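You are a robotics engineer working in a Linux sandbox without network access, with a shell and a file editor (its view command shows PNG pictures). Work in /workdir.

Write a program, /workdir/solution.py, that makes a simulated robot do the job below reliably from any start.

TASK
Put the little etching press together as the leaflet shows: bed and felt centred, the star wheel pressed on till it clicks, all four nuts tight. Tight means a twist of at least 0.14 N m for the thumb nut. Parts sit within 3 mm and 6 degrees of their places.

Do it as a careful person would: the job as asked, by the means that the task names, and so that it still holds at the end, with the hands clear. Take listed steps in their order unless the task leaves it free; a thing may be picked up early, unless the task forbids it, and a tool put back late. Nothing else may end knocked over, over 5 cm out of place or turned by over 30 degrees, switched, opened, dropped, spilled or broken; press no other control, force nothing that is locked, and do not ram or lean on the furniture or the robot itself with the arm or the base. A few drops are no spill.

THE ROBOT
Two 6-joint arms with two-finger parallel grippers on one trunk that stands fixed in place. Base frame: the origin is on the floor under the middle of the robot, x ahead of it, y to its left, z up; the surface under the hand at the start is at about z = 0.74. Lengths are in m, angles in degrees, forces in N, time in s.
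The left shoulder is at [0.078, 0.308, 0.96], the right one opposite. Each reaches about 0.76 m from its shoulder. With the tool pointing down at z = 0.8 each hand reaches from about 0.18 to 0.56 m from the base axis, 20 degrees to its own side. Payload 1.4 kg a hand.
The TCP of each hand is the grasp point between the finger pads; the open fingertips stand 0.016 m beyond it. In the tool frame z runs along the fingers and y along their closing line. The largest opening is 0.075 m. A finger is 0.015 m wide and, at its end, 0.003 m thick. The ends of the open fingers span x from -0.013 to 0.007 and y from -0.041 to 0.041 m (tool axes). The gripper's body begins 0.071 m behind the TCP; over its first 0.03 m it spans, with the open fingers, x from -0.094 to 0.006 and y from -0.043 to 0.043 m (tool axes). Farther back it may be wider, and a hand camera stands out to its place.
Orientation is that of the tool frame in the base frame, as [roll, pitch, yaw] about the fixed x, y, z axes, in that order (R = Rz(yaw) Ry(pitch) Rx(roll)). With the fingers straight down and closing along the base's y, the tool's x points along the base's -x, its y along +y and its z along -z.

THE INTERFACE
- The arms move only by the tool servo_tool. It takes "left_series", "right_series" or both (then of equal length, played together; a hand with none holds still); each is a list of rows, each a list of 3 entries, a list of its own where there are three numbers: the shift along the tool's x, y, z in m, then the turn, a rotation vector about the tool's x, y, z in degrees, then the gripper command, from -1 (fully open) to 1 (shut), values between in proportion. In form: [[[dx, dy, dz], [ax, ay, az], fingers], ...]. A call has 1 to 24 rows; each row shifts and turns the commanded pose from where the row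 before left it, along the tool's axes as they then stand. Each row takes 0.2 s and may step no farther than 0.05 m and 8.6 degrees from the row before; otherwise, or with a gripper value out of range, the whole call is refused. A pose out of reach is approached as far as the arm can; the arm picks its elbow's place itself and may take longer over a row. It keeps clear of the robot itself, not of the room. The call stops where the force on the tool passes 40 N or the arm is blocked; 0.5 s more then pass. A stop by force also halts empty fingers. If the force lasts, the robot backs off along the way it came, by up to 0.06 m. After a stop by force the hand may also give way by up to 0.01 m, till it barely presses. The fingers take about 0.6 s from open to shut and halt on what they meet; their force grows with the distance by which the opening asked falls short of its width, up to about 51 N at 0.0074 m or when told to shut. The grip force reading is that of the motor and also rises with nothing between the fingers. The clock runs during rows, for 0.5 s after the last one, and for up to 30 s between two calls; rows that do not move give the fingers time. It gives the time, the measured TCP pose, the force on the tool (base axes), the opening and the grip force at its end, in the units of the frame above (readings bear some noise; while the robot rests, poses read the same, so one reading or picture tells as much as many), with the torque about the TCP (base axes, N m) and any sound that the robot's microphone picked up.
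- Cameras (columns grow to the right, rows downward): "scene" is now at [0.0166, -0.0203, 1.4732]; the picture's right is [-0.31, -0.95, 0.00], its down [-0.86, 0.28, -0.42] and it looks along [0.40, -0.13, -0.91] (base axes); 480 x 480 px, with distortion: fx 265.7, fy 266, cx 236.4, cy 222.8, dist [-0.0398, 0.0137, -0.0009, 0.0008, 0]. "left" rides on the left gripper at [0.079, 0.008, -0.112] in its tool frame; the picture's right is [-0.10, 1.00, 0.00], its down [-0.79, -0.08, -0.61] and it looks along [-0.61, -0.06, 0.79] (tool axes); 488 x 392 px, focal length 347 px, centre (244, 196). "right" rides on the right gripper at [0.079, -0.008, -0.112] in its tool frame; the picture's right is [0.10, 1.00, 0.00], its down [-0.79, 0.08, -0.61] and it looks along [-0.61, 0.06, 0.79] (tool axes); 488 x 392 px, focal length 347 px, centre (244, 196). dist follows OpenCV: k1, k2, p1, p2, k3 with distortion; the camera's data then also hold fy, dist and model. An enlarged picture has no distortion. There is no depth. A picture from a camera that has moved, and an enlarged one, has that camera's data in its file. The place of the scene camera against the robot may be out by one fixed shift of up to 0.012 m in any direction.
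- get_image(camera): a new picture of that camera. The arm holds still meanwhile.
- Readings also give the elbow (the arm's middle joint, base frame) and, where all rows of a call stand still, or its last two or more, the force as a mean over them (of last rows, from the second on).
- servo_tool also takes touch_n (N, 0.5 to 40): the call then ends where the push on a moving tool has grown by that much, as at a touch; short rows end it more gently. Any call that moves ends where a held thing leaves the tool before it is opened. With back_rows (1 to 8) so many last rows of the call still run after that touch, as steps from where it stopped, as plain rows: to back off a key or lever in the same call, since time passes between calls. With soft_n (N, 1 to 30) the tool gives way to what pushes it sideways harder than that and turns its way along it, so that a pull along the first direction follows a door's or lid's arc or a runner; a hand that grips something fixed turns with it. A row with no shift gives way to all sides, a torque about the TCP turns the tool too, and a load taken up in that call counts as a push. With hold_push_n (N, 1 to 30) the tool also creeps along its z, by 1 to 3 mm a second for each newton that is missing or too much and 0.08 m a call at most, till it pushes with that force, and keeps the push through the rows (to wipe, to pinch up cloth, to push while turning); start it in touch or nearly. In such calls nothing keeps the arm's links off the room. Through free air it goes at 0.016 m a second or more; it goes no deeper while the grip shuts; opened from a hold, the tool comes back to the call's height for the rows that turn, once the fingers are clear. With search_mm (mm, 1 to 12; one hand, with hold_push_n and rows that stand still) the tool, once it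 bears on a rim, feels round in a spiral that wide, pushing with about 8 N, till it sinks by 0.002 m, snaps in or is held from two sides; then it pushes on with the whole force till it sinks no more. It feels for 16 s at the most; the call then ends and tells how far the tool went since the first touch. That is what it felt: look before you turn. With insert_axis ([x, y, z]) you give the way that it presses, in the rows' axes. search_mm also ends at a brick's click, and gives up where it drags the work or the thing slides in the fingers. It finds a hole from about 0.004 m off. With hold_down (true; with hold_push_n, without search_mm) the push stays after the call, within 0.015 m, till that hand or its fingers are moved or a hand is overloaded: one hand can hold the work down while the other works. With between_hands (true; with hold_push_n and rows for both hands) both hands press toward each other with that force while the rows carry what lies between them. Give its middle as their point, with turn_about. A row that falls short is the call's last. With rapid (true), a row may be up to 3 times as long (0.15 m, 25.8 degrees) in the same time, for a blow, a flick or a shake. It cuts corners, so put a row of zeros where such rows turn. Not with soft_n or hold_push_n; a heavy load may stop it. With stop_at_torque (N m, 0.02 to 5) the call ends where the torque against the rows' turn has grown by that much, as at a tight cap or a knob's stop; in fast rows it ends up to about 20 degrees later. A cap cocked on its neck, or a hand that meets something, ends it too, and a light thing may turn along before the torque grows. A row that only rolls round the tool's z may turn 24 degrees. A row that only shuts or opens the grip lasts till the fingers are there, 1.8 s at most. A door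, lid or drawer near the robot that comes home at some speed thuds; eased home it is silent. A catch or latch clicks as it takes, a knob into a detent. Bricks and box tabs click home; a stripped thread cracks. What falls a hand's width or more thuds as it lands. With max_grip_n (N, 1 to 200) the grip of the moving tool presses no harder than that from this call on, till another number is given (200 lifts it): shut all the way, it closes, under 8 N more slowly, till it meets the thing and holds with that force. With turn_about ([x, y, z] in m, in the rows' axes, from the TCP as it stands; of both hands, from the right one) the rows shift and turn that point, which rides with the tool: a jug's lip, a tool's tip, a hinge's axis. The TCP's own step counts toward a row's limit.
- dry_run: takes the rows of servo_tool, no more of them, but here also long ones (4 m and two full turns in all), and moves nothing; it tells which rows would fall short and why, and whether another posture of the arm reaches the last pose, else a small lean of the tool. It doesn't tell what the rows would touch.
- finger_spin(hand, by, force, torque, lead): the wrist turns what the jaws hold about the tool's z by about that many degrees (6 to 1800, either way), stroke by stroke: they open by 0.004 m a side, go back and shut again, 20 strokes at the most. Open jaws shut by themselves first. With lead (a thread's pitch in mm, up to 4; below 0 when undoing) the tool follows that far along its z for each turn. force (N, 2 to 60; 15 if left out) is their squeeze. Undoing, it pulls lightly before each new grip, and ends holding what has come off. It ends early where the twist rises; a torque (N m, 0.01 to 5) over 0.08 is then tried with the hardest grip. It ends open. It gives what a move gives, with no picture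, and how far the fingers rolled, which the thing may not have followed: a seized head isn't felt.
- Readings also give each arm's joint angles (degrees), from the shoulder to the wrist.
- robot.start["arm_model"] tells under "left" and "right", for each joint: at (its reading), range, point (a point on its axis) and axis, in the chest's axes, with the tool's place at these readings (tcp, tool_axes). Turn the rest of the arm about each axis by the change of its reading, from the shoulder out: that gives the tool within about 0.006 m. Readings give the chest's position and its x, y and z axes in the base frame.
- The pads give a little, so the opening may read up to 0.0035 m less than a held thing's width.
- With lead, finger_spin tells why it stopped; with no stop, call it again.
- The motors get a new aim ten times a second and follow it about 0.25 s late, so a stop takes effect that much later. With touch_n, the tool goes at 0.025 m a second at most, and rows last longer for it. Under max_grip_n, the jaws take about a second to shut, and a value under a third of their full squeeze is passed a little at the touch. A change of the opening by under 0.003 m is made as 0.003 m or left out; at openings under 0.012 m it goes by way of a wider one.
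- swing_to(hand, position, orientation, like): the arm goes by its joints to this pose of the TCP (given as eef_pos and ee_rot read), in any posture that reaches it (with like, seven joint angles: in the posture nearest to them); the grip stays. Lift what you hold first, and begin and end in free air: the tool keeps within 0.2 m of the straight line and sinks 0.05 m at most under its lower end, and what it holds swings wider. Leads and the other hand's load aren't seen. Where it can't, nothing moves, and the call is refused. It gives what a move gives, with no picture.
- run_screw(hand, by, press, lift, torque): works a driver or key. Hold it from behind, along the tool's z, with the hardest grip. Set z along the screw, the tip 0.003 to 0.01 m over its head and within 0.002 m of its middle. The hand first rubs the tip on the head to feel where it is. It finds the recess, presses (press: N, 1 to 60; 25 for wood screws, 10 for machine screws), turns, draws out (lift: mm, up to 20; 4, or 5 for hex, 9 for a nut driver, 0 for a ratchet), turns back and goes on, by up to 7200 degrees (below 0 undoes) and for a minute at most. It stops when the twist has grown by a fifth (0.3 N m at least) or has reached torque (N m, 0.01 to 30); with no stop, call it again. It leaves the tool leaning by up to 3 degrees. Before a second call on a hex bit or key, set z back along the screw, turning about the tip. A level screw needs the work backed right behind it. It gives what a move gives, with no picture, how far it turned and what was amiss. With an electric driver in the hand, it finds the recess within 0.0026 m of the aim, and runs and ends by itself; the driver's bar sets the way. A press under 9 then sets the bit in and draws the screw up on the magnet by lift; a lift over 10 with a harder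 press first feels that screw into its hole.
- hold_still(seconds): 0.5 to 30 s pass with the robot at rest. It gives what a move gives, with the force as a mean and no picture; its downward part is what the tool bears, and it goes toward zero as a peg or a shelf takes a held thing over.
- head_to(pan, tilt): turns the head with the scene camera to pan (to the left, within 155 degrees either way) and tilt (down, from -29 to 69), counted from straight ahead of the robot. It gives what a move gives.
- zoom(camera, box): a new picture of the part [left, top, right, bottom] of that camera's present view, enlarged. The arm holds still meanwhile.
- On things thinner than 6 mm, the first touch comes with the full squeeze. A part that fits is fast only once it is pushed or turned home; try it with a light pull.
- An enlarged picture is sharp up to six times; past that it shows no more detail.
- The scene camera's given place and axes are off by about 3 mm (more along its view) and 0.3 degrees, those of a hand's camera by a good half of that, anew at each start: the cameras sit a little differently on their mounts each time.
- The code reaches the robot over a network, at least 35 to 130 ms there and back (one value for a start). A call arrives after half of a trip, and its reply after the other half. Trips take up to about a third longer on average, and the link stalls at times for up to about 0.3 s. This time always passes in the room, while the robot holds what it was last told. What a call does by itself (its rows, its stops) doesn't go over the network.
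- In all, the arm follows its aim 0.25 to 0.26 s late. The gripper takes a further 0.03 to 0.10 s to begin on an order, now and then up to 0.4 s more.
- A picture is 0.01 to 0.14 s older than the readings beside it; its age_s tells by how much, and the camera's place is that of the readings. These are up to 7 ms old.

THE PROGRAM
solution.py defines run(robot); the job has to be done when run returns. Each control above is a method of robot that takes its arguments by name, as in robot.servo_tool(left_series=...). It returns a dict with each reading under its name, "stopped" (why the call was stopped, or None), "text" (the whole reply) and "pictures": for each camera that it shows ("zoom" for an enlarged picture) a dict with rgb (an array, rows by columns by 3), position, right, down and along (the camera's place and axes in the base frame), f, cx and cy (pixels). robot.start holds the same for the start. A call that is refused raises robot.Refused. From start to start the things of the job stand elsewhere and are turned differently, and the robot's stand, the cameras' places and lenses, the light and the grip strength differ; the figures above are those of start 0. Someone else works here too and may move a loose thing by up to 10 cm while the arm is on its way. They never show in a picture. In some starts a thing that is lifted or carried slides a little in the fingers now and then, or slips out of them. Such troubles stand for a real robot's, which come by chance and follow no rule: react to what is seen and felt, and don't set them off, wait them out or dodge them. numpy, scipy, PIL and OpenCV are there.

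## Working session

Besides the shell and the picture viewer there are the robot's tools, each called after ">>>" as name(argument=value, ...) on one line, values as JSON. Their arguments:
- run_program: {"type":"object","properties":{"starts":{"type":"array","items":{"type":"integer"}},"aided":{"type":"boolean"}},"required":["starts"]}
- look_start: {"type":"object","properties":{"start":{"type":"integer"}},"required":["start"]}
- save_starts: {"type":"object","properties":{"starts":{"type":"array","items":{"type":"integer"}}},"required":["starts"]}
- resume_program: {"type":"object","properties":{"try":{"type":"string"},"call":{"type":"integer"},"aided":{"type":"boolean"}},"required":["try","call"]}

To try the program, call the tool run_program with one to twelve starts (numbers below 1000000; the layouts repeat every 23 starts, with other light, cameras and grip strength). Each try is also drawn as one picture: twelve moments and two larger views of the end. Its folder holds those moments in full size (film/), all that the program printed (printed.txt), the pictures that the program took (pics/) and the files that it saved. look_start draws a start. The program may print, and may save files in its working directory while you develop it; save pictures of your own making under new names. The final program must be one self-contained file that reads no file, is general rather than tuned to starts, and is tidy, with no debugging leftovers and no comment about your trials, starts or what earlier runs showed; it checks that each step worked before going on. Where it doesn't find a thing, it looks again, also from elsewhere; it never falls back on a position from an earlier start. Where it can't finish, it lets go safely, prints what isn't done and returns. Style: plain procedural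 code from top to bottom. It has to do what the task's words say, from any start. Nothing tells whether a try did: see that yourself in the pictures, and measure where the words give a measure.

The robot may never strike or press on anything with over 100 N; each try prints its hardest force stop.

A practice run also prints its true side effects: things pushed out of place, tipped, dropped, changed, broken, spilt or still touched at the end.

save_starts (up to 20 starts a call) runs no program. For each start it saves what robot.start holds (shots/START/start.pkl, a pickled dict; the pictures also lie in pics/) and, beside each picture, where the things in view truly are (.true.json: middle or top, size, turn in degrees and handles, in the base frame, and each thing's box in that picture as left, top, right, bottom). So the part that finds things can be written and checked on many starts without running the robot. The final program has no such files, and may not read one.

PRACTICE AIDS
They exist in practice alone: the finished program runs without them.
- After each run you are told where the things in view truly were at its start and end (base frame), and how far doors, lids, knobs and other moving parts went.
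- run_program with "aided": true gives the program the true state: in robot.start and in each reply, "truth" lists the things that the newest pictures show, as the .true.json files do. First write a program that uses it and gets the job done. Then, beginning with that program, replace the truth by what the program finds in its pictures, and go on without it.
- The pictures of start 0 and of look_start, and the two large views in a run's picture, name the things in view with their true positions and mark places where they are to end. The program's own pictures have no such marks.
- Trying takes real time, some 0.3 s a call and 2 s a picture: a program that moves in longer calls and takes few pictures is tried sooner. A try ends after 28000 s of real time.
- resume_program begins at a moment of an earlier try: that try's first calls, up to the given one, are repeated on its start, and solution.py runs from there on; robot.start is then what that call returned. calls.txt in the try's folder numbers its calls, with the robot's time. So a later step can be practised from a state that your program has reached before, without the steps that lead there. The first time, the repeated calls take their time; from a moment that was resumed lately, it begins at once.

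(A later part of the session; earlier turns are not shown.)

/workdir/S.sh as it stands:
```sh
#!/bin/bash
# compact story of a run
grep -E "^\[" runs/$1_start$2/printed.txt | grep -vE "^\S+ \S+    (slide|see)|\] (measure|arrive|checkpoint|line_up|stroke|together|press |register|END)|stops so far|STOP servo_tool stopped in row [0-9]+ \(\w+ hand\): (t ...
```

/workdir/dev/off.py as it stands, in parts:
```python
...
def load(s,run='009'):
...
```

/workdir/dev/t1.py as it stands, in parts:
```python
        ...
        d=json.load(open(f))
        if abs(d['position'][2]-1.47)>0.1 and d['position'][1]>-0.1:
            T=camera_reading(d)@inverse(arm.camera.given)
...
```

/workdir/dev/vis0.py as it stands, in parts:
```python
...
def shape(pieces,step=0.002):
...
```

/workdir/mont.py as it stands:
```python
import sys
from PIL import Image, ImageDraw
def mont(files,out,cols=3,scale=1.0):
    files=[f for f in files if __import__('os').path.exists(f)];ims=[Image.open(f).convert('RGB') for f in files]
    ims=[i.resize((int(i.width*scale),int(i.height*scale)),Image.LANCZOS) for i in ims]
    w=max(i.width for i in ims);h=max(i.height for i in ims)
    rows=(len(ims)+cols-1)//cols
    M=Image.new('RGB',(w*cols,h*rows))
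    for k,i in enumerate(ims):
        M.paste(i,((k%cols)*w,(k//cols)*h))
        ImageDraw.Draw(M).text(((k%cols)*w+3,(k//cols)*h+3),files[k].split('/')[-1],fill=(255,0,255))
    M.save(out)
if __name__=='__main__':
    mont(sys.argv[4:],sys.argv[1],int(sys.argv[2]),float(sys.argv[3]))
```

```bash
cd /workdir && ls runs/034_start8 | grep -vE "^v_|^ck_"; ls runs/034_start8/film; grep -E "^\[(50[3-9]|5[1-9][0-9]|600) " runs/034_start8/printed.txt | grep -v "see " | cut -c1-170 | head -20; cat src/55*.py | sed -n 1,345p
```

```text
calls.txt
film
film.png
pics
printed.txt
solution.py
00_0s.png
01_106s.png
02_153s.png
03_246s.png
04_387s.png
05_600s.png
06_828s.png
07_1143s.png
08_1415s.png
09_1750s.png
10_2052s.png
11_2525s.png
[503 t938] grip block left True cost 2.4 open 21.8 hold [   5.    0.   16. -177.   -0.   31.] lean 20 
[504 t940]    slide left miss [-1.5  0.7  3.5 -0.2  0.1  0.1] F [ 1.   0.3 -2.7]
[506 t946]   STOP servo_tool stopped in row 20 (left hand): the held thing left the tool
[506 t946]   TEXT servo_tool heard: thud
[506 t946] TROUBLE the block slipped out of the left hand ['insert', 'travel', 'servo', 'lose_load']
[506 t946] checkpoint trouble?
[600 t1265] TROUBLE a block is not to be found ['f', 'mount', 'advance', 'advance']
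[600 t1265] checkpoint trouble?


# ---------------------------------------------------------------- finding things

# Colours as the logarithms of red over green and of blue over green, with the table's colour as the anchor.
TINTS = dict(green=[(-0.14, -0.14), (-0.14, -0.25)], wood=[(0.15, -0.25), (0.22, -0.33)],
             blue=[(-0.25, 0.3), (-0.15, 0.2)], red=[(1.1, -0.15), (0.85, -0.1)], brown=[(0.47, -0.22)],
             brass=[(0.26, -0.62), (0.4, -0.9), (0.05, -0.55)], grey=[(0, 0.03), (0.03, -0.04)])
TINT_NAMES = list(TINTS) + ['white', 'black']
LOOKS = dict(base='blue', cheek='blue brass', bed='brown', bridge='red', felt='white', guide='white grey',
             drive='grey white', top='black grey', wheel='black grey white red', block='brass', nut='brass')

# The ways that a part may lie: a turn about x, then about y.
RESTS = dict(base=[(0, 0)], cheek=[(0, 0), (90, 0), (0, 90), (180, 0)], bed=[(0, 0), (90, 0)], felt=[(0, 0)],
             wheel=[(0, 0)], drive=[(0, 0)], top=[(0, 0), (90, 0)], guide=[(0, 0)], bridge=[(0, 0), (90, 0)],
             block=[(0, 0), (180, 0), (90, 0), (0, 90)], nut=[(0, 0), (180, 0), (90, 15)])

# Parts that are laid out on sleepers, and all those that leave sleepers or chocks behind.
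RAISED = ('bed', 'felt', 'bridge')
RACKED = RAISED + ('drive', 'top')


def rests(kind):
    return [turn(X, a) @ turn(Y, b) for a, b in RESTS[kind]]


def tints(view):
    """The name (as an index) of each pixel's colour."""
    light = np.log(view.smooth + 4)
    colour = np.stack([light[..., 0] - light[..., 1], light[..., 2] - light[..., 1], light.mean(2)], -1)
    greenish = (colour[..., 0] < -0.07) & (colour[..., 1] < -0.04)
    if greenish.mean() > 0.03:
        colour -= np.median(colour[greenish], axis=0) - [-0.14, -0.14, 0]
    else:
        colour[..., 2] -= np.median(colour[..., 2])
    index = np.argmin([np.min([(colour[..., 0] - a) ** 2 + (colour[..., 1] - b) ** 2 for a, b in samples], axis=0)
                       for samples in TINTS.values()], axis=0)
    name = TINT_NAMES.index
    index[(index == name('grey')) & (colour[..., 2] > 0.2)] = name('white')
    index[(index == name('grey')) & (colour[..., 2] < -0.5)] = name('black')
    index[(index == name('wood')) & (view.smooth[..., 1] > 228)] = name('brass')
    return index


def tinted(view, names):
    if not hasattr(view, 'tints'):
        view.tints = tints(view)
    return np.isin(view.tints, [TINT_NAMES.index(name) for name in names.split()]).astype(np.uint8)


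def on_plane(view, uv, height):
    """The points at a height that pixels show."""
    C = where(view.camera)
    rays = np.c_[(np.atleast_2d(uv) - view.centre) / view.f, np.ones(len(np.atleast_2d(uv)))] @ C[:3, :3].T
    return spot(C) + rays * (height - C[2, 3]) / np.minimum(rays[:, 2:], -0.05)


def floors():
    """The level tops that things may lie on, the lowest first: half their sizes, their poses and their heights."""
    tops = [(board.shape.high[:2], where(board), TABLE + BOARD) for board in world.boards]
    if world.base.found:
        tops.append((np.array([104.5, 50.2]), where(world.base), TABLE + FEET + 12))
    return tops + [(part.shape.high[:2], where(part), spot(where(part))[2] + part.shape.high[2])
                   for part in world.parts if part.seated and part.kind in ('bed', 'felt')]


def ground(points):
    """The height of the table, board or press under each point."""
    heights = np.full(points.shape[:-1], TABLE)
    for half, T, height in floors():
        heights[(np.abs(apply(inverse(T), points)[..., :2]) < half).all(-1)] = height
    return heights


def floor_seen(view, uv):
    """The height of the floor that something small at a pixel lies on."""
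    return max([TABLE] + [height for _, _, height in floors() if ground(on_plane(view, uv, height + 7))[0] >= height])


def inside_table(points):
    """How far points are inside the table's rim."""
    return -(points[..., :2] @ world.table[:, :2].T + world.table[:, 2]).max(-1)


def grounded(shape, T):
    """The pose T let down (or lifted) until the shape touches the table or a board."""
    points = apply(T, shape.probes)
    return shift(-(points[..., 2] - ground(points)).min(-1)[..., None] * Z) @ T


def silhouette(solids, T, view, low=(0, 0), size=None, scale=1.0):
    """The mask of convex solids at T in a view, or in a scaled cut of it."""
    mask = np.zeros((view.size if size is None else size)[::-1], np.uint8)
    M = inverse(where(view.camera)) @ T
    for corners in solids:
        uv = ((pixels(view, apply(M, corners)) - low) * scale - 0.5).clip(-4000, 8000)
        cv2.fillConvexPoly(mask, cv2.convexHull((uv * 8).astype(np.int32)), 1, shift=3)
    return mask


def blobs(mask, least):
    """The boxes (corner, size) and areas of the mask's patches of at least so many pixels."""
    count, labels, stats, _ = cv2.connectedComponentsWithStats(mask)
    return [(stats[i, :2], stats[i, 2:4], labels == i) for i in range(1, count) if stats[i, 4] >= least]


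def guesses(kind, view, mask, corner, size):
    """Ratings and poses in which a part's outline matches the mask within a box: a few for each way to lie."""
    shape = SHAPES[kind]
    middle = (shape.low + shape.high) / 2
    ways = rests(kind) + [turn(X, a) for a in (25, 50) if kind == 'nut']
    yaws = turn(Z, np.arange(0, 360, 10))
    poses = np.concatenate([yaws @ way for way in ways]) @ shift(-middle)
    floor = floor_seen(view, corner + size / 2)
    for _ in range(2):
        centres = spot(poses, middle)
        places = on_plane(view, np.tile(corner + size / 2, (len(poses), 1)), np.maximum(centres[:, 2:], floor + 2))
        poses = grounded(shape, shift(places - centres) @ poses)
    uv = pixels(view, apply(inverse(where(view.camera)) @ poses, shape.corners))
    half = np.abs(uv - corner - size / 2).max() + 6
    scale = min(1.0, 36 / half)
    low, span = corner + size / 2 - half, np.full(2, int(2 * half * scale))
    pad = np.ceil(np.maximum(size - 0.7 * np.ptp(uv, axis=1).min(0), 12) * scale / 2).astype(int)
    cut = cv2.warpAffine(cv2.blur(mask.astype(np.float32), (int(1 / scale) | 1,) * 2),
                         np.c_[np.eye(2) * scale, pad - (low - 0.5) * scale - 0.5], tuple((span + 2 * pad).tolist()))
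    chosen = []
    for group in poses.reshape(len(ways), -1, 4, 4):
        rated = []
        for T in group:
            inside = silhouette(shape.solids, T, view, low, span, scale).astype(np.float32)
            band = cv2.dilate(inside, np.ones((5, 5))) - inside
            match = cv2.matchTemplate(cut, inside / (inside.sum() + 1) - 0.8 * band / (band.sum() + 1), cv2.TM_CCORR)
            _, rating, _, at = cv2.minMaxLoc(match)
            there = on_plane(view, corner + size / 2 + (at - pad) / scale, spot(T, middle)[2])[0]
            rated.append((rating, shift(there - spot(T, middle)) @ T))
        kept = []
        for rating, T in sorted(rated, key=lambda pair: -pair[0])[:16]:
            if len(kept) < 3 and not any(alike(kind, T, B, 6, 14) for _, B in kept):
                kept.append((rating, grounded(shape, T)))
        chosen += kept
    chosen.sort(key=lambda pair: -pair[0])
    return [pair for pair in chosen if pair[0] > max(0.3, chosen[0][0] - 0.2)]


def twins(kind, A, B):
    """The poses that look the same as A; round parts are spun to come as near as they can to B."""
    if kind in ('guide', 'top', 'drive', 'nut'):
        flips = np.array([A] if kind in ('drive', 'nut') else [A, A @ turn(Z, 180)])
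        spins = flips[:, None] @ (turn(Z, np.arange(0, 360, 30)) if kind == 'nut' else turn(Y, np.arange(0, 360, 2)))
        fits = (spins[..., :3, :3] * B[:3, :3]).sum((-1, -2))
        return spins[np.arange(len(flips)), fits.argmax(1)]
    turns = turn(Z, [0, 90, 180, 270] if kind == 'wheel' else [0, 180])
    if kind in ('bed', 'felt', 'bridge'):
        turns = np.concatenate([turns, turns @ turn(X, 180)])
    return A @ turns


def nearest_twin(kind, A, B):
    options = twins(kind, A, B)
    return options[(options[:, :3, :3] * B[:3, :3]).sum((1, 2)).argmax()]


def alike(kind, A, B, mm, degrees):
    miss = between(nearest_twin(kind, A, B), B)
    return norm(miss[:3]) < mm and norm(miss[3:]) < degrees


def colour_share(part, T, view):
    """How much of the visible outline of a part at T has the part's colours."""
    uv = pixels(view, apply(inverse(where(view.camera)) @ T, part.shape.corners))
    low, high = uv.min(0).clip(0, view.size - 1).astype(int), uv.max(0).clip(1, view.size).astype(int)
    size = np.maximum(high - low, 1)
    inside = silhouette(part.shape.solids, T, view, low, size)
    for shape, B, _ in screens(part, view)[len(world.boards):]:
        if not in_sight(apply(T, part.shape.probes), spot(where(view.camera)), [(shape, B, 1.0)]).all():
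            inside &= 1 - silhouette(shape.solids, B, view, low, size)
    mask = tinted(view, LOOKS[part.kind])[low[1]:low[1] + size[1], low[0]:low[0] + size[0]]
    return (mask & inside).sum() / (inside.sum() + 1)


def lying(kind, T):
    """The nearest pose in which a part lies flat, and how many degrees that is away."""
    if kind in ('guide', 'top', 'drive') and abs(T[2, 1]) < 0.7:
        ups = [T[:3, :3].T @ unit(Z - T[:3, 1] * T[2, 1])]
    else:
        ups = [A[:3, :3].T @ Z for rest in rests(kind) for A in twins(kind, rest, T)]
    tilt = min((swing(T[:3, :3] @ up, Z) for up in ups), key=norm)
    return grounded(SHAPES[kind], nudge(T, np.r_[0, 0, 0, tilt])), norm(tilt)


def identify(part, view, poses):
    """The best fit of a part from these poses; it lies flat unless a tilt fits clearly better."""
    best = Record(quality=0.0)
    things = screens(part, view)
    raised_by = SLEEPER / 2 * (part.kind in RAISED)
    for flat in (True, False):
        for T in [T for T in poses if not flat or lying(part.kind, T)[1] < 1][:8 if part.shape.radius < 45 else 3]:
            depth = np.r_[unit(spot(T) - spot(where(view.camera))), 0, 0, 0]
            H = depth @ sway(view.camera, spot(T))
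            sigmas = six((2, 1 + raised_by), (0.5, 5)) if flat else six((2, 3), (12, 6))
            cov = np.outer(depth, depth) * (H @ world.cov @ H) + np.diag(sigmas ** 2)
            found = fit(part.shape, shift(raised_by * Z) @ T, cov, view, things, 2)
            if found.score and found.score > best.quality:
                share = min(1, colour_share(part, found.T, view) / 0.8)
                found.quality, found.flat = (found.score - 0.04 * (not flat)) * np.sqrt(share), flat
                best = max(best, found, key=lambda f: f.quality)
        if best.quality > 0.76:
            break
    return best


def register(part, view, found):
    """Take a part to lie where it was found."""
    eye, T = spot(where(view.camera)), found.T
    raised_by = SLEEPER / 2 * (part.kind in RAISED)
    for _ in range(2):
        resting = lying(part.kind, T)[0] if found.flat else grounded(part.shape, T)
        way = spot(T) - eye
        T = shift(way * (resting[2, 3] + raised_by - T[2, 3]) / way[2]) @ T
    restart(part, T, six(2, 1.5))
    part.found, part.sought = True, False
    again = try_fit(part, view)
    restart(part, T, six((30, 0.3 + raised_by if found.flat else 3), 10))
    if again.score:
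        learn(part, view, again)
    if found.flat:
        assume(part, lying(part.kind, part.T)[0], six(1e3, (0.05 if part is world.base else 0.3, 1e3)))


def unexplained(view, names, in_front=False):
    """The pixels of these colours that no known thing accounts for; with in_front, parts of other colours do not."""
    mask = tinted(view, names)
    known = [(part.shape.solids, where(part)) for part in world.parts
             if part.found and not (in_front and set(names.split()).isdisjoint(LOOKS[part.kind].split()))]
    for solids, T in known + [([thing.footprint], np.eye(4)) for thing in world.fixtures]:
        if (apply(inverse(where(view.camera)) @ T, np.concatenate(solids))[:, 2] > 10).all():
            mask &= 1 - cv2.dilate(silhouette(solids, T, view), np.ones((3, 3), np.uint8))
    return mask


def leads(view, kinds, in_front):
    """For each patch of the colours of these kinds and each kind, the guesses; the most promising come first."""
    mask = unexplained(view, LOOKS[kinds[0]], in_front)
    result = []
    for corner, size, patch in blobs(opened(cv2.morphologyEx(mask, cv2.MORPH_CLOSE, np.ones((3, 3))), 3), 60):
        place = on_plane(view, corner + size / 2, TABLE + 10)[0]
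        per_mm = view.f / norm(place - spot(where(view.camera)))
        for kind in kinds:
            extent = np.sort(SHAPES[kind].high - SHAPES[kind].low) * per_mm
            big_enough = patch.sum() > (0.08 if kind == 'wheel' else 0.2) * extent[1:].prod()
            if big_enough and size.max() < extent[2] * 3 + 60 * per_mm and inside_table(place) > -12:
                result.append((kind, guesses(kind, view, mask, corner, size)))
    return sorted((lead for lead in result if lead[1]), key=lambda lead: -lead[1][0][0])


def search(view, parts, least=0.58, in_front=False):
    """Find as many as possible of these parts in a view."""
    for colours in dict.fromkeys(LOOKS.values()):
        wanted = [part for part in parts if not part.found and LOOKS[part.kind] == colours]
        while wanted:
            examples, finds = {part.kind: part for part in wanted}, []
            for kind, rated in leads(view, list(examples), in_front):
                if len(examples) > 1 or sum(found.quality > 0.7 for _, found in finds) < len(wanted):
                    finds.append((kind, identify(examples[kind], view, [T for _, T in rated])))
            for kind, found in sorted(finds, key=lambda pair: -pair[1].quality):
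                free = [part for part in wanted if part.kind == kind and not part.found]
                if free and found.quality > least and not any(
                        part.found and norm(spot(where(part)) - spot(found.T)) < 14 for part in wanted):
                    register(free[0], view, found)
            wanted = [part for part in wanted if not part.found] if any(part.found for part in wanted) else []


def mosaic(tiles, f=1200):
    """One view made of enlarged views from the same place, matched in brightness."""
    spans = np.array([[-tile.centre * f / tile.f, (tile.size - tile.centre) * f / tile.f] for tile in tiles])
    low = np.floor(spans[:, 0].min(0))
    rgb = np.zeros((*np.ceil(spans[:, 1].max(0) - low).astype(int)[::-1], 3), np.uint8)
    for tile, (a, b) in zip(tiles, spans - low):
        i, j = np.ceil(a + 2).astype(int), np.floor(b - 2).astype(int)
        M = np.c_[np.eye(2) * f / tile.f, a - i + 0.5 * f / tile.f - 0.5]
        new = cv2.warpAffine(tile.rgb, M, tuple((j - i).tolist()), flags=cv2.INTER_CUBIC).astype(np.float32)
        old = rgb[i[1]:j[1], i[0]:j[0]]
        shared = (old.min(2) > 20) & (old.max(2) < 240) & (new.max(2) < 240)
        gain = np.median(old[shared] / np.maximum(new[shared], 1)) if shared.sum() > 200 else 1
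        old[:] = (new * gain).clip(0, 255)
    return make_view(tiles[0].camera, rgb, f, -low)


def panorama(points):
    """A sharp view from the head of all the area that the points span."""
    camera = world.scene
    uv = plain_pixels(camera, points).clip(0, camera.size - 1)
    cells = np.unique(((uv - uv.min(0)) // 88).astype(int), axis=0) * 88 + uv.min(0)
    cells = cells[np.argsort(norm(cells + 44 - uv.mean(0)))]
    return mosaic([zoom(camera, corner - 4, corner + 92) for corner in cells])


def hull_on_plane(view, patch, height):
    contours = cv2.findContours(patch.astype(np.uint8), cv2.RETR_EXTERNAL, cv2.CHAIN_APPROX_SIMPLE)[0]
    corners = cv2.approxPolyDP(cv2.convexHull(np.concatenate(contours)), 1.5, True)[:, 0] + 0.5
    return on_plane(view, corners, height)


def opened(mask, size):
    return cv2.morphologyEx(mask, cv2.MORPH_OPEN, np.ones((size, size), np.uint8))


def map_table(view):
    """Find the table's rim and the boards on it."""
    top = sum(patch for _, _, patch in blobs(opened(tinted(view, 'green'), 7), 30000))
    world.rim = hull_on_plane(view, top, TABLE)
    world.table = ConvexHull(world.rim[:, :2]).equations
    world.boards = []
    for _, _, patch in blobs(opened(tinted(view, 'wood'), 7), 20000):
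        centre, sides, yaw = cv2.minAreaRect(hull_on_plane(view, patch, TABLE + BOARD)[:, :2].astype(np.float32))
        if inside_table(np.array(centre)) > min(sides) / 2 > 40:
            T, tries = shift([*centre, TABLE]) @ turn(Z, yaw), []
            for a, b in np.round(np.array(sides) / 10) * 5 + list(itertools.product((0, -5, 5), repeat=2)):
                shape = make_shape([box(-a, a, -b, b, 0, BOARD)], 4)
                found = fit(shape, T, np.diag(six((4, 1), (0.05, 1)) ** 2), view, screens(None, view))
                tries.append((found.score, Record(shape=shape, T=found.T if found.score > 0.35 else T, on=None)))
            board = max(tries, key=lambda pair: pair[0])[1]
            board.T = shift([*spot(board.T)[:2], TABLE]) @ turn(Z, np.arctan2(board.T[1, 0], board.T[0, 0]) / RAD)
            world.boards.append(board)


def map_clutter(view, names, least):
    """Take all large things of these colours that stand on the table, and are no parts, as obstacles."""
    mask = unexplained(view, names) & cv2.erode(silhouette([world.rim], np.eye(4), view), np.ones((21, 21)))
    for shape, T, _ in screens(None, view)[-8:]:
        mask &= 1 - cv2.dilate(silhouette(shape.solids, T, view), np.ones((41, 41)))
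    for board in world.boards:
        mask &= 1 - silhouette(board.shape.solids, where(board), view)
    for _, _, patch in blobs(opened(cv2.morphologyEx(mask, cv2.MORPH_CLOSE, np.ones((5, 5))), 11), 4000):
        rim = hull_on_plane(view, patch, TABLE)
        area = cv2.contourArea(rim[:, :2].astype(np.float32))
        if area > least and inside_table(rim).max() > 80:
            shape = make_shape([prism(rim[:, :2], TABLE, TABLE + min(0.004 * area, 280))], 50)
            world.fixtures.append(Record(shape=shape, T=np.eye(4), on=None, found=True, footprint=rim))
```

View /workdir/runs/034_start8/film.png

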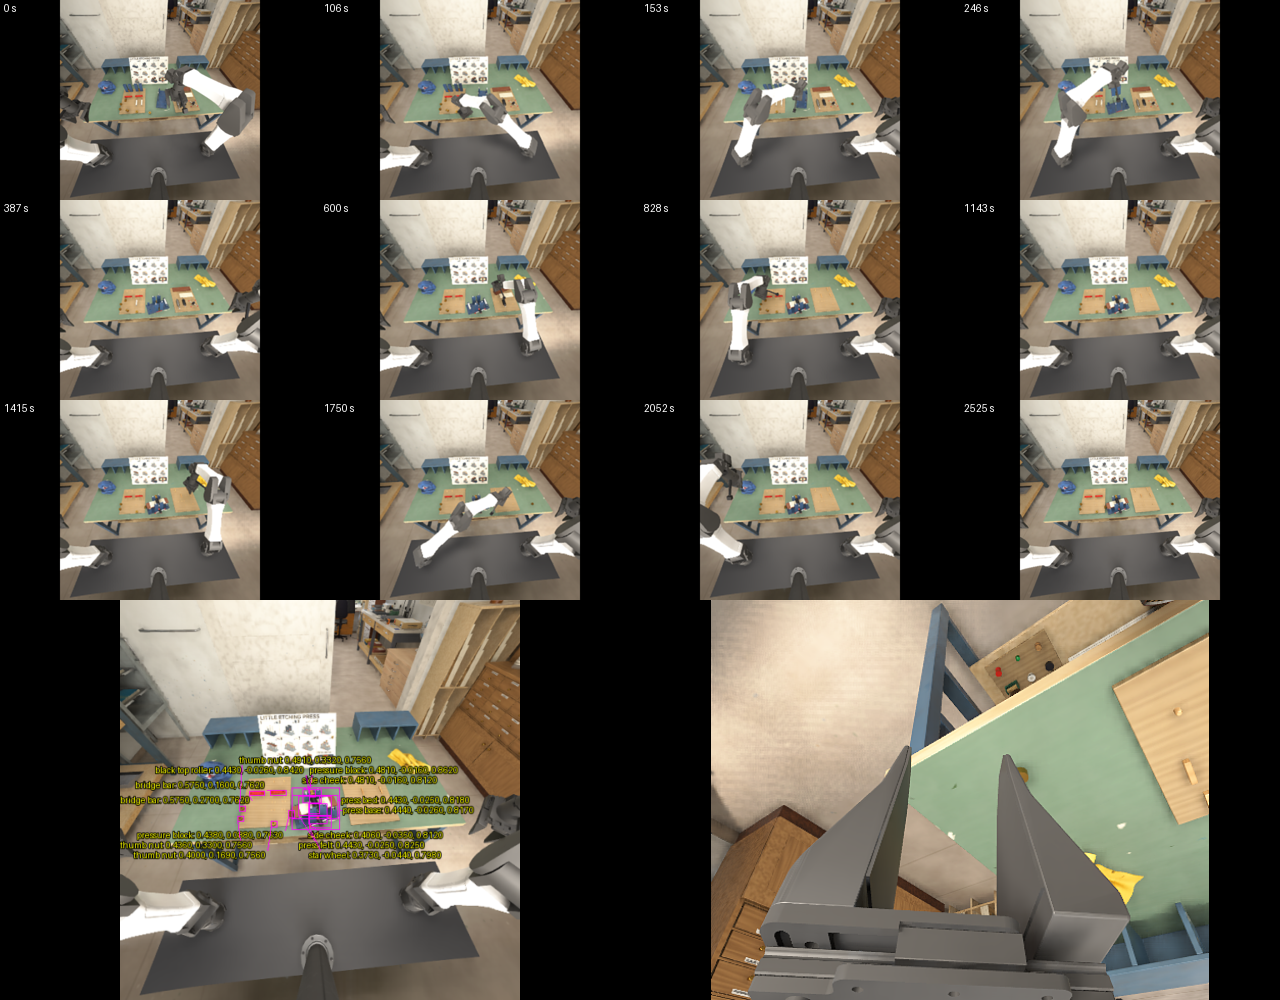

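```bash
cd /workdir && cat > dev/seeat.py <<'E'
"""seeat.py run x y z from to: crops of the saved pictures that show a point"""
import sys,json,glob,numpy as np,cv2
run=sys.argv[1]; p=np.array(list(map(float,sys.argv[2:5])))/1000; a,b=int(sys.argv[5]),int(sys.argv[6])
tiles=[]
for f in sorted(glob.glob(f'/workdir/runs/{run}/pics/*.json'),key=lambda f:int(f.split('/')[-1].split('_')[0])):
    n=int(f.split('/')[-1].split('_')[0])
    if a<=n<=b:
        d=json.load(open(f)); R=np.array([d['right'],d['down'],d['along']]); q=R@(p-d['position'])
        im=cv2.imread(f[:-4]+'png')
        if im is None or q[2]<0.02: continue
        u,v=q[0]/q[2]*d['f']+d['cx'],q[1]/q[2]*d['f']+d['cy']
        if 10<u<im.shape[1]-10 and 10<v<im.shape[0]-10:
            r=0.07*d['f']/q[2]
            M=np.array([[150/r,0,150-u*150/r],[0,150/r,150-v*150/r]])
            t=cv2.warpAffine(im,M,(300,300),flags=cv2.INTER_CUBIC); cv2.putText(t,str(n),(3,14),0,.5,(0,255,255),1); tiles.append(t)
tiles=tiles[:15]
while len(tiles)%5: tiles.append(np.zeros((300,300,3),np.uint8))
cv2.imwrite('/tmp/m.png',np.vstack([np.hstack(tiles[i:i+5]) for i in range(0,len(tiles),5)]))
E
ls runs/034_start8/pics | sed 's/_.*//' | sort -n | tail -1; grep -n " 946\.\| 1265\." runs/034_start8/calls.txt | head -3; python3 - <<'E'
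import glob,json
fs=sorted(glob.glob('/workdir/runs/034_start8/pics/*.json'),key=lambda f:int(f.split('/')[-1].split('_')[0]))
print(len(fs),json.load(open(fs[300])))
E
python3 dev/seeat.py 034_start8 438 88 763 560 700
```

```text
1033
315 {'position': [0.3973, -0.1588, 1.0674], 'right': [-0.9772, 0.2123, -0.0126], 'down': [0.1371, 0.674, 0.7259], 'along': [0.1626, 0.7075, -0.6878], 'f': 347.2, 'cx': 244.0, 'cy': 196.0, 'age_s': 0.103}
```

View /tmp/m.png

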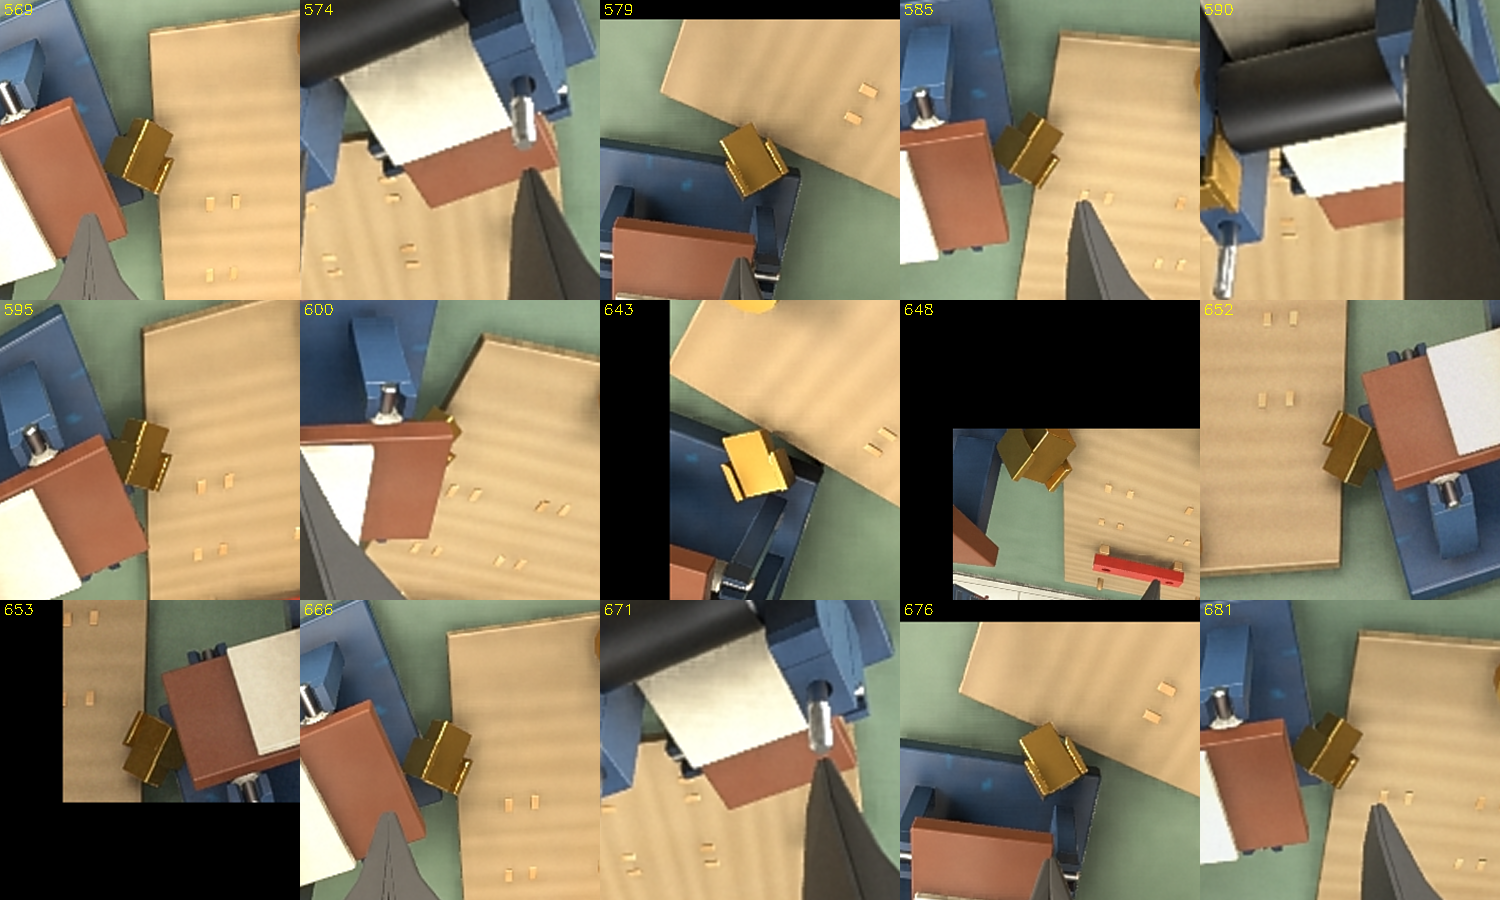

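```bash
cd /workdir && W=150 ./S.sh 034 6 "register|lower True|release [0-9]" | cut -c1-150 | head -40;  echo; W=150 ./S.sh 034 15 "register|lower True|release [0-9]" | cut -c1-220 | head -30
```

```text
[30 t76] [[85.08 85.08]
[30 t76] better_stances [([ 422., -50., -105.]), array([422., -50., -75.])] 
[42 t129] grip nut right True cost 7.2 open 22.4 hold [ -0. 1. 16. 138. -106. 12.] lean 9 
[53 t151] put_down [ 456. -596. 747. 0. 0. 120.] 
[53 t151] set_aside True nut cpu5
[53 t151] better_stances [([ 422., -50., -105.]), array([422., -50., -75.])] 
[65 t181] grip base left True cost 6.0 open 9.8 hold [-86. 35. 51. 0. 130. -0.] lean 50 
[75 t200] grip base right True cost 4.7 open 9.8 hold [ 84. -35. 62. -174. -0. 47.] lean 30 
[86 t219] haul miss [ 5.1 1.2 -0.2 0. -0. -0.4] cpu3
[86 t219] better_stances [] 
[100 t248] grip cheek left True cost 2.6 open 32.2 hold [ 23. 7. 109. 104. 104. -38.] lean 41 
[132 t301] grip cheek left True cost 3.1 open 32.2 hold [ 23. 7. 109. 104. 104. -38.] lean 40 
[150 t330] TEXT left hand out of reach, approached as far as the arm can: row 1 (row 1: the arm can't take that pose from this posture; short by 0.0 m
[165 t353] grip guide left True cost 14.7 open 12.3 hold [ 0. 7. 13. 110. 110. -30.] lean 29 
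[182 t380] lower False drop 0.0 miss [-1.6 -3.3 -9.7 -2.1 0. 0.1] 
[215 t436] grip guide left True cost 8.3 open 12.3 hold [ 0. 7. 15. 127. 127. -0.] lean 1 
[231 t459] lower False drop 0.0 miss [-0.4 1.1 -8.7 0.5 0. -0.2] 
[246 t488] lower False drop 0.0 miss [-0.1 1.8 -8.8 1. 0. -0.2] 
[278 t543] grip drive right True cost 17.4 open 29.4 hold [ 0. -11. 12. -122. 122. 11.] lean 11 
[281 t548] STOP stopped in row 4 (right hand): the held thing left the tool
[281 t548] TROUBLE the drive slipped out of the right hand 
[297 t578] grip drive right True cost 17.4 open 29.4 hold [ 0. -11. 12. -122. 122. 11.] lean 10 
[319 t612] lower False drop 38.0 miss [ 0.8 1.7 -46.1 0.1 0. 0.1] 
[341 t656] lower False drop 38.0 miss [ 0.6 1.5 -49.6 -0.3 0. -1.2] 
[357 t680] lower False drop 38.0 miss [ 0.4 1.9 -49.8 -0.4 0. -1.2] 
[374 t707] lower False drop 38.0 miss [ 1.3 1.4 -49. -1.5 0. -0.6] 
[404 t759] grip wheel right True cost 35.4 open 20.3 hold [ 8. 8. 31. 129. 53. -74.] lean 60 
[419 t786] lower False drop 0.0 miss [-0. 11.3 1.9 1.2 0. 0.5] 
[436 t837] TEXT the right tool went since the first touch: [0.0021, 0.0003, 0.0022]
[436 t837] push_in None (8,) F [-8.57 1.06 1.3 ] T [ 0.05 0.11 -0.22] miss [-2.1 2.3 -0.9 6.7 0. 2.9] 
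[441 t843] TEXT heard: snap
[467 t894] grip bed right False cost 39.0 open 70.0 hold [ 1. 4. 14. 0. 178. -25.] lean 17 
[467 t894] set_aside True bed 
[467 t894] set_aside False bed 
[474 t911] draw_nearer True [ 618. -347. 759. 1. 2. 87.] 
[474 t911] set_aside False bed 
[485 t926] draw_nearer True [ 595. -347. 759. 1. 4. 62.] 
[487 t932] set_aside False bed 
[487 t932] draw_nearer False [ 674. -334. 761. 8. 11. 85.] 
[487 t932] set_aside False bed 

[28 t68] [[40.41 40.41]
[28 t68] better_stances [([470., 70., 15.]), array([470., 90., 15.])] 
[41 t130] grip base left True cost 4.7 open 10.1 hold [ 84. -35. 62. -174. -0. 47.] lean 30 
[50 t145] haul miss [ 1.4 -0.4 -0. 0. 0. -0.4] 
[50 t145] better_stances [([ 428., 50., -105.]), array([440., 50., -90.])] 
[61 t170] grip nut left True cost 7.8 open 22.8 hold [ -0. -1. 16. 110. -143. 0.] lean 1 
[71 t187] put_down [456. 508. 747. 0. 0. 0.] 
[71 t187] set_aside True nut cpu5
[71 t187] better_stances [([ 428., 50., -105.]), array([440., 50., -90.])] 
[81 t207] grip base left True cost 6.0 open 18.0 hold [-78. -43. 51. -98. 98. 45.] lean 50 
[91 t227] grip base right True cost 4.7 open 10.1 hold [ 84. 35. 62. -174. -0. 47.] lean 29 
[102 t247] haul miss [10.7 6.9 -0.1 0. 0. -0.7] 
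[102 t247] better_stances [] 
[114 t275] grip cheek left True cost 2.7 open 32.4 hold [ 23. 7. 109. 104. 104. -38.] lean 40 
[142 t319] grip cheek left True cost 2.7 open 32.4 hold [-23. 7. 109. 104. 104. -38.] lean 40 
[167 t362] grip guide left False cost 9.1 open 25.2 hold [ 0. 2. 15. 122. 122. -11.] lean 12 
[176 t374] grip guide left True cost 7.4 open 13.0 hold [ 0. 10. 15. 122. 122. -11.] lean 8 
[208 t422] grip guide left True cost 8.0 open 13.0 hold [ -0. -1. 15. -127. -127. -0.] lean 1 
[239 t474] grip drive right True cost 17.4 open 29.3 hold [ 0. -11. 12. -122. 122. 11.] lean 10 
[258 t501] lower False drop 34.0 miss [ 3.1 -1.3 -78.2 4. 0. -3.2] 
[292 t566] grip wheel right True cost 18.2 open 20.2 hold [ -8. 8. 31. 47. 113. -27.] lean 60 
[297 t581] TEXT right hand out of reach, approached as far as the arm can: row 2 (row 2: the arm would meet the robot's body; short by 0.009 m and 0.0
[298 t582] TEXT right hand out of reach, approached as far as the arm can: row 1 (row 1: the arm would meet the robot's body; short by 0.015 m and 1.0
[299 t583] TEXT right hand out of reach, approached as far as the arm can: row 1 (row 1: the arm would meet the robot's body; short by 0.015 m and 1.0
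[299 t583] TROUBLE the right arm was held up: fell short 
[308 t603] put_down [ 405. -344. 750. -1. 1. 46.] 
[320 t626] grip wheel right True cost 16.9 open 20.4 hold [ -6. 6. 30. 47. 113. -27.] lean 60 
[324 t640] TEXT right hand out of reach, approached as far as the arm can: row 23 (row 23: the arm would meet the robot's body; short by 0.012 m and 0
[325 t642] TEXT right hand out of reach, approached as far as the arm can: row 1 (row 1: the arm would meet the robot's body; short by 0.017 m and 1.0
[326 t642] TEXT right hand out of reach, approached as far as the arm can: row 1 (row 1: the arm would meet the robot's body; short by 0.015 m and 1.0
```

```bash
cd /workdir && W=150 ./S.sh 034 5 "register|lower True" | cut -c1-150 | head -90
```

```text
[31 t76] [[ 7.32 7.32]
[31 t76] better_stances [([356., -40., 15.]), array([356., -60., 15.])] 
[45 t138] grip base left True cost 6.0 open 18.1 hold [ 78. 43. 51. 98. 98. -45.] lean 50 
[55 t157] grip base right True cost 4.3 open 17.8 hold [ -78. -40. 56. -116. -116. -21.] lean 20 
[66 t177] haul miss [ 7.2 -0.4 -0. 0. -0. -1.9] 
[66 t177] better_stances [] 
[77 t203] grip cheek left True cost 0.7 open 32.2 hold [-23. 5. 111. 116. 116. -21.] lean 20 
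[93 t224] lower False drop 0.0 miss [ 1.3 -0.8 -139.8 0.6 0.2 -0.1] 
[121 t266] release 0 [('cheek', ([ 0.7, -0.2, -0.6, 0.2, 0. , 0.3]))] 
[133 t288] grip cheek left True cost 1.5 open 32.2 hold [-23. 6. 110. 110. 110. -30.] lean 31 
[156 t322] release 1 [('cheek', ([-0.4, 1. , 0. , 0.2, -0. , 0.1]))] 
[166 t340] grip guide left True cost 9.9 open 12.9 hold [ 0. 10. 15. 122. 122. -11.] lean 9 
[186 t366] release 0 [('guide', ([-0. , 0.5, -0.8, 3.6, 0. , 1.6]))] 
[195 t381] grip guide left True cost 5.3 open 12.9 hold [ 0. 1. 12. 127. 127. -0.] lean 1 
[212 t405] lower False drop 0.0 miss [ -0.2 0.3 -14.7 -0.3 0. 0. ] 
[237 t453] TROUBLE the guide does not sit right 
[248 t476] grip guide left True cost 0.2 open 12.9 hold [ 0. 2. 8. 127. 127. -0.] lean 11 
[266 t493] release 1 [('guide', ([ 1.2, -1.1, -1.2, -3.5, 0. , -0.3]))] 
[278 t522] grip drive right True cost 17.4 open 29.2 hold [ 0. -11. 12. -122. 122. 11.] lean 12 
[298 t551] release 0 [('drive', ([-0. , -1.1, 1. , 0.9, 0. , 0.3]))] 
[308 t572] grip wheel right True cost 6.5 open 20.4 hold [ -5. 5. 31. 54. 131. -20.] lean 40 
[341 t627] hold_down True F [ 1.22 -2.4 19.91] 
[345 t632] TEXT heard: snap
[356 t650] release 0 [('wheel', ([ 0.4, 0.6, 0. , -0.7, 0. , 0.2]))] 
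[366 t670] grip bed right True cost 6.5 open 55.5 hold [ 55. 0. 12. 0. 180. 0.] lean 0 
[385 t699] release 0 [('wheel', ([ 0.3, 0.6, 0. , -0.6, 0. , 0.2]))] 
[389 t708] grip felt right False cost 9.6 open 72.5 hold [ -51. 0. 2. -180. -0. -0.] lean 10 
[398 t721] grip felt right True cost 9.7 open 53.6 hold [ -59. 0. 12. -179. 0. 16.] lean 11 
[407 t730] put_down [ 473. -379. 759. -0. 1. 92.] 
[416 t741] grip felt right True cost 12.1 open 53.3 hold [ -60. 0. 15. -179. 0. 16.] lean 11 
[453 t788] release 0 [('wheel', ([ 0.3, 0.6, 0. , -0.6, 0. , 0.1]))] 
[463 t808] grip top right True cost 2.9 open 29.2 hold [ 0. 5. 11. 116. 116. -21.] lean 21 
[482 t837] lower False drop 3.0 miss [ -2.2 -2.3 -31.3 6.1 0. 2.2] 
[503 t873] release 0 [('wheel', ([ 0.4, 0.6, 0. , -0.6, 0. , 0.1]))] 
[514 t899] grip block left True cost 0.8 open 21.8 hold [ -2. 0. 17. 0. 180. 0.] lean 3 
[533 t924] release 0 [('block', ([-0.9, 0.1, 0.3, -0.1, -0.7, -0.1]))] 
[542 t940] grip block left True cost 1.9 open 21.8 hold [ -1. -0. 17. -0. -170. -0.] lean 10 
[562 t969] release 1 [('block', ([-0.7, 0.1, 0.3, -0. , -0.6, -0.2]))] 
[573 t992] grip bridge left True cost 6.2 open 14.8 hold [ -1. 0. 14. 0. 180. 0.] lean 1 
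[592 t1016] release 0 [('block', ([-0.8, 0.2, 0.3, -0.1, -0.7, -0.2]))] 
[601 t1033] grip bridge left True cost 7.9 open 15.2 hold [ 13. 0. 14. -0. -170. -0.] lean 9 
[621 t1064] release 1 [('block', ([-0.8, 0.2, 0.3, -0.1, -0.7, -0.2]))] 
[631 t1085] grip nut left True cost 6.2 open 22.6 hold [ -3. -1. 16. -22. 169. 2.] lean 10 
[651 t1111] release 0 [('nut', ([ 0.1, -0.3, -8.1, -0.5, -0. , 0. ]))] 
[661 t1133] grip nut left True cost 8.4 open 22.6 hold [ -3. -3. 15. -62. 149. 11.] lean 20 
[679 t1156] release 1 [('nut', ([ 0.5, 0.1, -8. , -0.5, -0.3, 0. ]))] 
[683 t1167] grip nut left False cost 12.2 open 28.5 hold [ -0. 1. 16. 110. 143. -0.] lean 29 
[693 t1184] grip nut left False cost 12.2 open 28.5 hold [ -0. 1. 16. 110. 143. -0.] lean 29 
[703 t1200] grip nut left False cost 12.4 open 41.4 hold [ -1. -1. 19. -65. 158. 6.] lean 21 
[712 t1216] grip nut left False cost 12.6 open 29.2 hold [ -1. 0. 16. 23. 178. -0.] lean 29 
[722 t1233] grip nut left False cost 12.1 open 29.2 hold [ -2. -2. 14. -65. 158. 6.] lean 18 
[731 t1249] grip nut left False cost 12.1 open 29.2 hold [ -0. 1. 16. 110. 143. -0.] lean 30 
[741 t1266] grip nut left False cost 12.1 open 29.2 hold [ -0. 1. 16. 110. 143. -0.] lean 30 
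[751 t1284] grip nut left False cost 12.1 open 29.2 hold [ -0. 1. 16. 110. 143. -0.] lean 29 
[761 t1301] grip nut left False cost 12.1 open 29.2 hold [ -0. 1. 16. 110. 143. -0.] lean 30 
[771 t1317] grip nut left False cost 12.4 open 41.4 hold [ -1. -1. 19. -65. 158. 6.] lean 22 
[780 t1333] grip nut left False cost 12.1 open 29.2 hold [ -2. -2. 14. -65. 158. 6.] lean 18 
[789 t1349] grip nut left False cost 12.2 open 41.4 hold [ -1. 1. 19. 65. 158. -6.] lean 23 
[798 t1366] grip nut left False cost 12.1 open 29.6 hold [ -0. 1. 16. 110. 143. -0.] lean 29 
[808 t1382] grip nut left False cost 12.2 open 29.6 hold [ -0. 1. 16. 110. 143. -0.] lean 29 
[818 t1398] grip nut left False cost 11.5 open 41.4 hold [ 1. 2. 19. 138. 106. -12.] lean 21 
[827 t1414] grip nut left False cost 12.0 open 29.6 hold [ -2. -2. 14. -65. 158. 6.] lean 18 
[836 t1429] grip nut left False cost 12.1 open 29.6 hold [ -0. 1. 16. 110. 143. -0.] lean 29 
[846 t1445] grip nut left False cost 12.2 open 41.4 hold [ -1. -1. 19. -65. 158. 6.] lean 21 
[855 t1460] grip nut left False cost 12.1 open 30.3 hold [ -2. -2. 14. -65. 158. 6.] lean 18 
[864 t1475] grip nut left False cost 9.8 open 30.3 hold [ -0. 1. 16. 110. 143. -0.] lean 30 
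[873 t1491] grip nut left False cost 12.1 open 41.4 hold [ -1. 1. 19. 65. 158. -6.] lean 23 
[882 t1508] grip nut left False cost 12.1 open 28.9 hold [ -0. 1. 16. 110. 143. -0.] lean 29 
[892 t1524] grip nut left False cost 12.2 open 28.9 hold [ -0. 1. 16. 110. 143. -0.] lean 29 
[892 t1524] TROUBLE no headway with the nut 
[902 t1540] grip nut left False cost 12.3 open 40.7 hold [ -1. 1. 19. 65. 158. -6.] lean 23 
[911 t1557] grip nut left False cost 12.1 open 28.9 hold [ -0. 1. 16. -110. -143. -0.] lean 30 
[921 t1574] grip nut left False cost 12.1 open 28.9 hold [ -0. 1. 16. 110. 143. -0.] lean 29 
[931 t1590] grip nut left False cost 12.4 open 40.7 hold [ -1. -1. 19. -65. 158. 6.] lean 22 
[940 t1604] grip nut left False cost 13.2 open 40.7 hold [ 1. -0. 19. 23. 178. -0.] lean 29 
[949 t1619] grip nut left False cost 12.4 open 40.7 hold [ -1. -1. 19. -65. 158. 6.] lean 22 
[958 t1635] grip nut left False cost 12.6 open 36.6 hold [ -1. 0. 16. 23. 178. -0.] lean 29 
[968 t1651] grip nut left False cost 12.4 open 40.7 hold [ -1. -1. 19. -65. 158. 6.] lean 22 
[977 t1667] grip nut left False cost 12.1 open 28.9 hold [ -0. -0. 16. -69. 166. 0.] lean 26 
[986 t1683] grip nut left False cost 12.1 open 28.9 hold [ -0. -0. 16. 69. -166. 0.] lean 26 
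[996 t1699] grip nut left False cost 11.6 open 40.7 hold [ 1. 2. 19. 138. 106. -12.] lean 22 
[1005 t1714] grip nut left False cost 12.3 open 40.7 hold [ -1. 1. 19. 65. 158. -6.] lean 23 
[1014 t1730] grip nut left False cost 12.1 open 28.9 hold [ -0. 1. 16. 110. 143. -0.] lean 30 
[1024 t1747] grip nut left False cost 12.5 open 41.1 hold [ -1. -1. 19. -65. 158. 6.] lean 22 
[1034 t1765] grip nut left False cost 12.1 open 29.2 hold [ -0. -0. 16. 69. -166. 0.] lean 26 
[1044 t1782] grip nut left False cost 11.6 open 41.4 hold [ 1. 2. 19. 138. 106. -12.] lean 22 
[1053 t1798] grip nut left False cost 12.1 open 29.2 hold [ -0. -0. 16. -69. 166. 0.] lean 26 
[1063 t1815] grip nut left False cost 12.1 open 29.2 hold [ -0. 1. 16. 110. 143. -0.] lean 29 
[1073 t1832] grip nut left False cost 12.2 open 29.2 hold [ -0. 1. 16. 110. 143. -0.] lean 30 
[1083 t1849] grip nut left False cost 13.3 open 41.4 hold [ 1. -0. 19. 23. 178. -0.] lean 29 
```

```bash
cd /workdir && grep -E "^\[(679|68[0-9]|69[0-9]|70[0-3]) " runs/034_start5/printed.txt | cut -c1-170 | head -40; cd runs/034_start5; python3 ../../mont.py /tmp/m.png 4 0.8 v_068*_left_nut.jpg v_069*_left_nut.jpg v_070*_left_nut.jpg v_062[01]* v_0617* v_0616* 2>&1 | tail -1; ls v_06[12]* v_068* v_069* v_070*
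```

```text
[679 t1156]    see scene base True 0.75 n272 s2.5 [-0.1 -0.2  3.6 -0.2 -0.1  0.2] 
[679 t1156]    see scene cheek True 0.78 n183 s2.4 [-1.8 -0.2  6.2 -0.1  0.1  0.1] 
[679 t1156]    see scene cheek True 0.74 n115 s1.3 [ 2.2 -0.3 -3.7  0.   0.1  0.2] 
[679 t1156]    see scene bridge True 0.81 n159 s1.3 [-0.4  0.6  3.5 -0.2 -0.2  0. ] 
[679 t1156]    see scene bridge True 0.83 n167 s2.2 [-3.2  0.1  7.  -0.5 -0.2 -0. ] 
[679 t1156]    see scene drive False 0.00 n0  
[679 t1156]    see scene nut True 0.81 n81 s0.8 [-1.5 -0.3  1.4 -0.2  0.1  0.3] 
[679 t1156] measure True nut miss [ 0.5  0.1  0.5 -0.5 -0.2  0. ] in hand  
[679 t1156] release 1 [('nut', array([ 0.5,  0.1, -8. , -0.5, -0.3,  0. ]))] 
[679 t1156] checkpoint nut
[683 t1167]    see left nut False 0.67 n201 s7.1 [  0.7  -1.1   3.2 -15.5  11.1   0.9] 
[683 t1167] grip nut left False cost 12.2 open 28.5 hold [ -0.   1.  16. 110. 143.  -0.] lean 29 
[683 t1167] checkpoint nut
[689 t1174]    see scene base True 0.73 n486 s1.0 [-1.9  0.1  3.7 -0.1  0.  -0. ] 
[689 t1174]    see scene nut True 0.83 n69 s0.5 [-0.9 -0.3  2.4  0.2  1.  -0.3] 
[689 t1174] register nut q0.62 [279. 299. 750.  28. -12. -30.] 
[693 t1184]    see left nut False 0.70 n192 s7.8 [  0.8  -2.2   2.3 -17.5  11.7   0.6] 
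[693 t1184] grip nut left False cost 12.2 open 28.5 hold [ -0.   1.  16. 110. 143.  -0.] lean 29 
[693 t1184] checkpoint nut
[699 t1191]    see scene base True 0.73 n488 s1.4 [-2.   0.1  4.  -0.2  0.   0. ] 
[699 t1191]    see scene nut True 0.83 n69 s0.3 [-0.7 -0.2  1.9  0.1  0.3 -0. ] 
[699 t1191] register nut q0.62 [ 279.  299.  749.   31.   13. -123.] 
[703 t1200]    see left nut False 0.33 n205 s1.9 [ 2.6 -2.8 -2.2 -1.7  0.1 -2.1] 
[703 t1200] grip nut left False cost 12.4 open 41.4 hold [ -1.  -1.  19. -65. 158.   6.] lean 21 
[703 t1200] checkpoint nut
v_0611_left_bridge.jpg
v_0612_scene_bridge.jpg
v_0616_left_bridge.jpg
v_0617_scene_bridge.jpg
v_0620_left_bridge.jpg
v_0621_scene_bridge.jpg
v_0625_left_nut.jpg
v_0628_left_nut.jpg
v_0683_left_nut.jpg
v_0693_left_nut.jpg
v_0703_left_nut.jpg
```

```bash
cd /workdir/runs/034_start5; python3 ../../mont.py /tmp/m.png 3 1.0 v_0683* v_0693* v_0703* v_0616* v_0620* v_0621*; grep -E "^\[(61[0-9]|62[01]) " printed.txt | grep -v "see " | cut -c1-150
```

```text
[610 t1052] arrive [-0.1  0.8  0.7  0.1 -0.4  0.2] 
[612 t1052] measure True bridge miss [ -0.9   0.5 -21.1  -0.2  -0.6  -1. ] in hand [ 11.   0.  15.  -0. 172.  -1.] 
[613 t1056] arrive [-0.1 -0.1  1.  -0.2 -0.1  0.1] 
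[613 t1056] line_up miss [ -0.1  -0.1 -20.5  -0.2  -0.    0.1] 
[614 t1058]    slide left miss [ 0.3  0.7 -1.3  0.   0.1  0.1] F [ 2.1 -4.3 -0.2]
[615 t1060]    slide left miss [-0.4 -0.5 -3.2  0.1  0.7  0.1] F [ 0.5 -3.6  6.3]
[617 t1060] measure True bridge miss [-0.5 -0.6 -1.4 -0.1  0.8  0.1] in hand [ 11.   0.  15.  -0. 172.  -0.] 
[617 t1060] lower True drop 0.0 miss [-0.5 -0.6 -1.4 -0.1  0.8  0.1] 
[619 t1064]    slide left miss [-1.   1.8  2.2  0.4  0.2  0. ] F [-0.6  1.6 -1.4]
[621 t1064] measure True bridge miss [ 0.2  0.5 -0.4 -0.4 -4.4 -0.1] in hand  
[621 t1064] release 1 [('block', array([-0.8,  0.2,  0.3, -0.1, -0.7, -0.2]))] 
[621 t1064] checkpoint bridge
```

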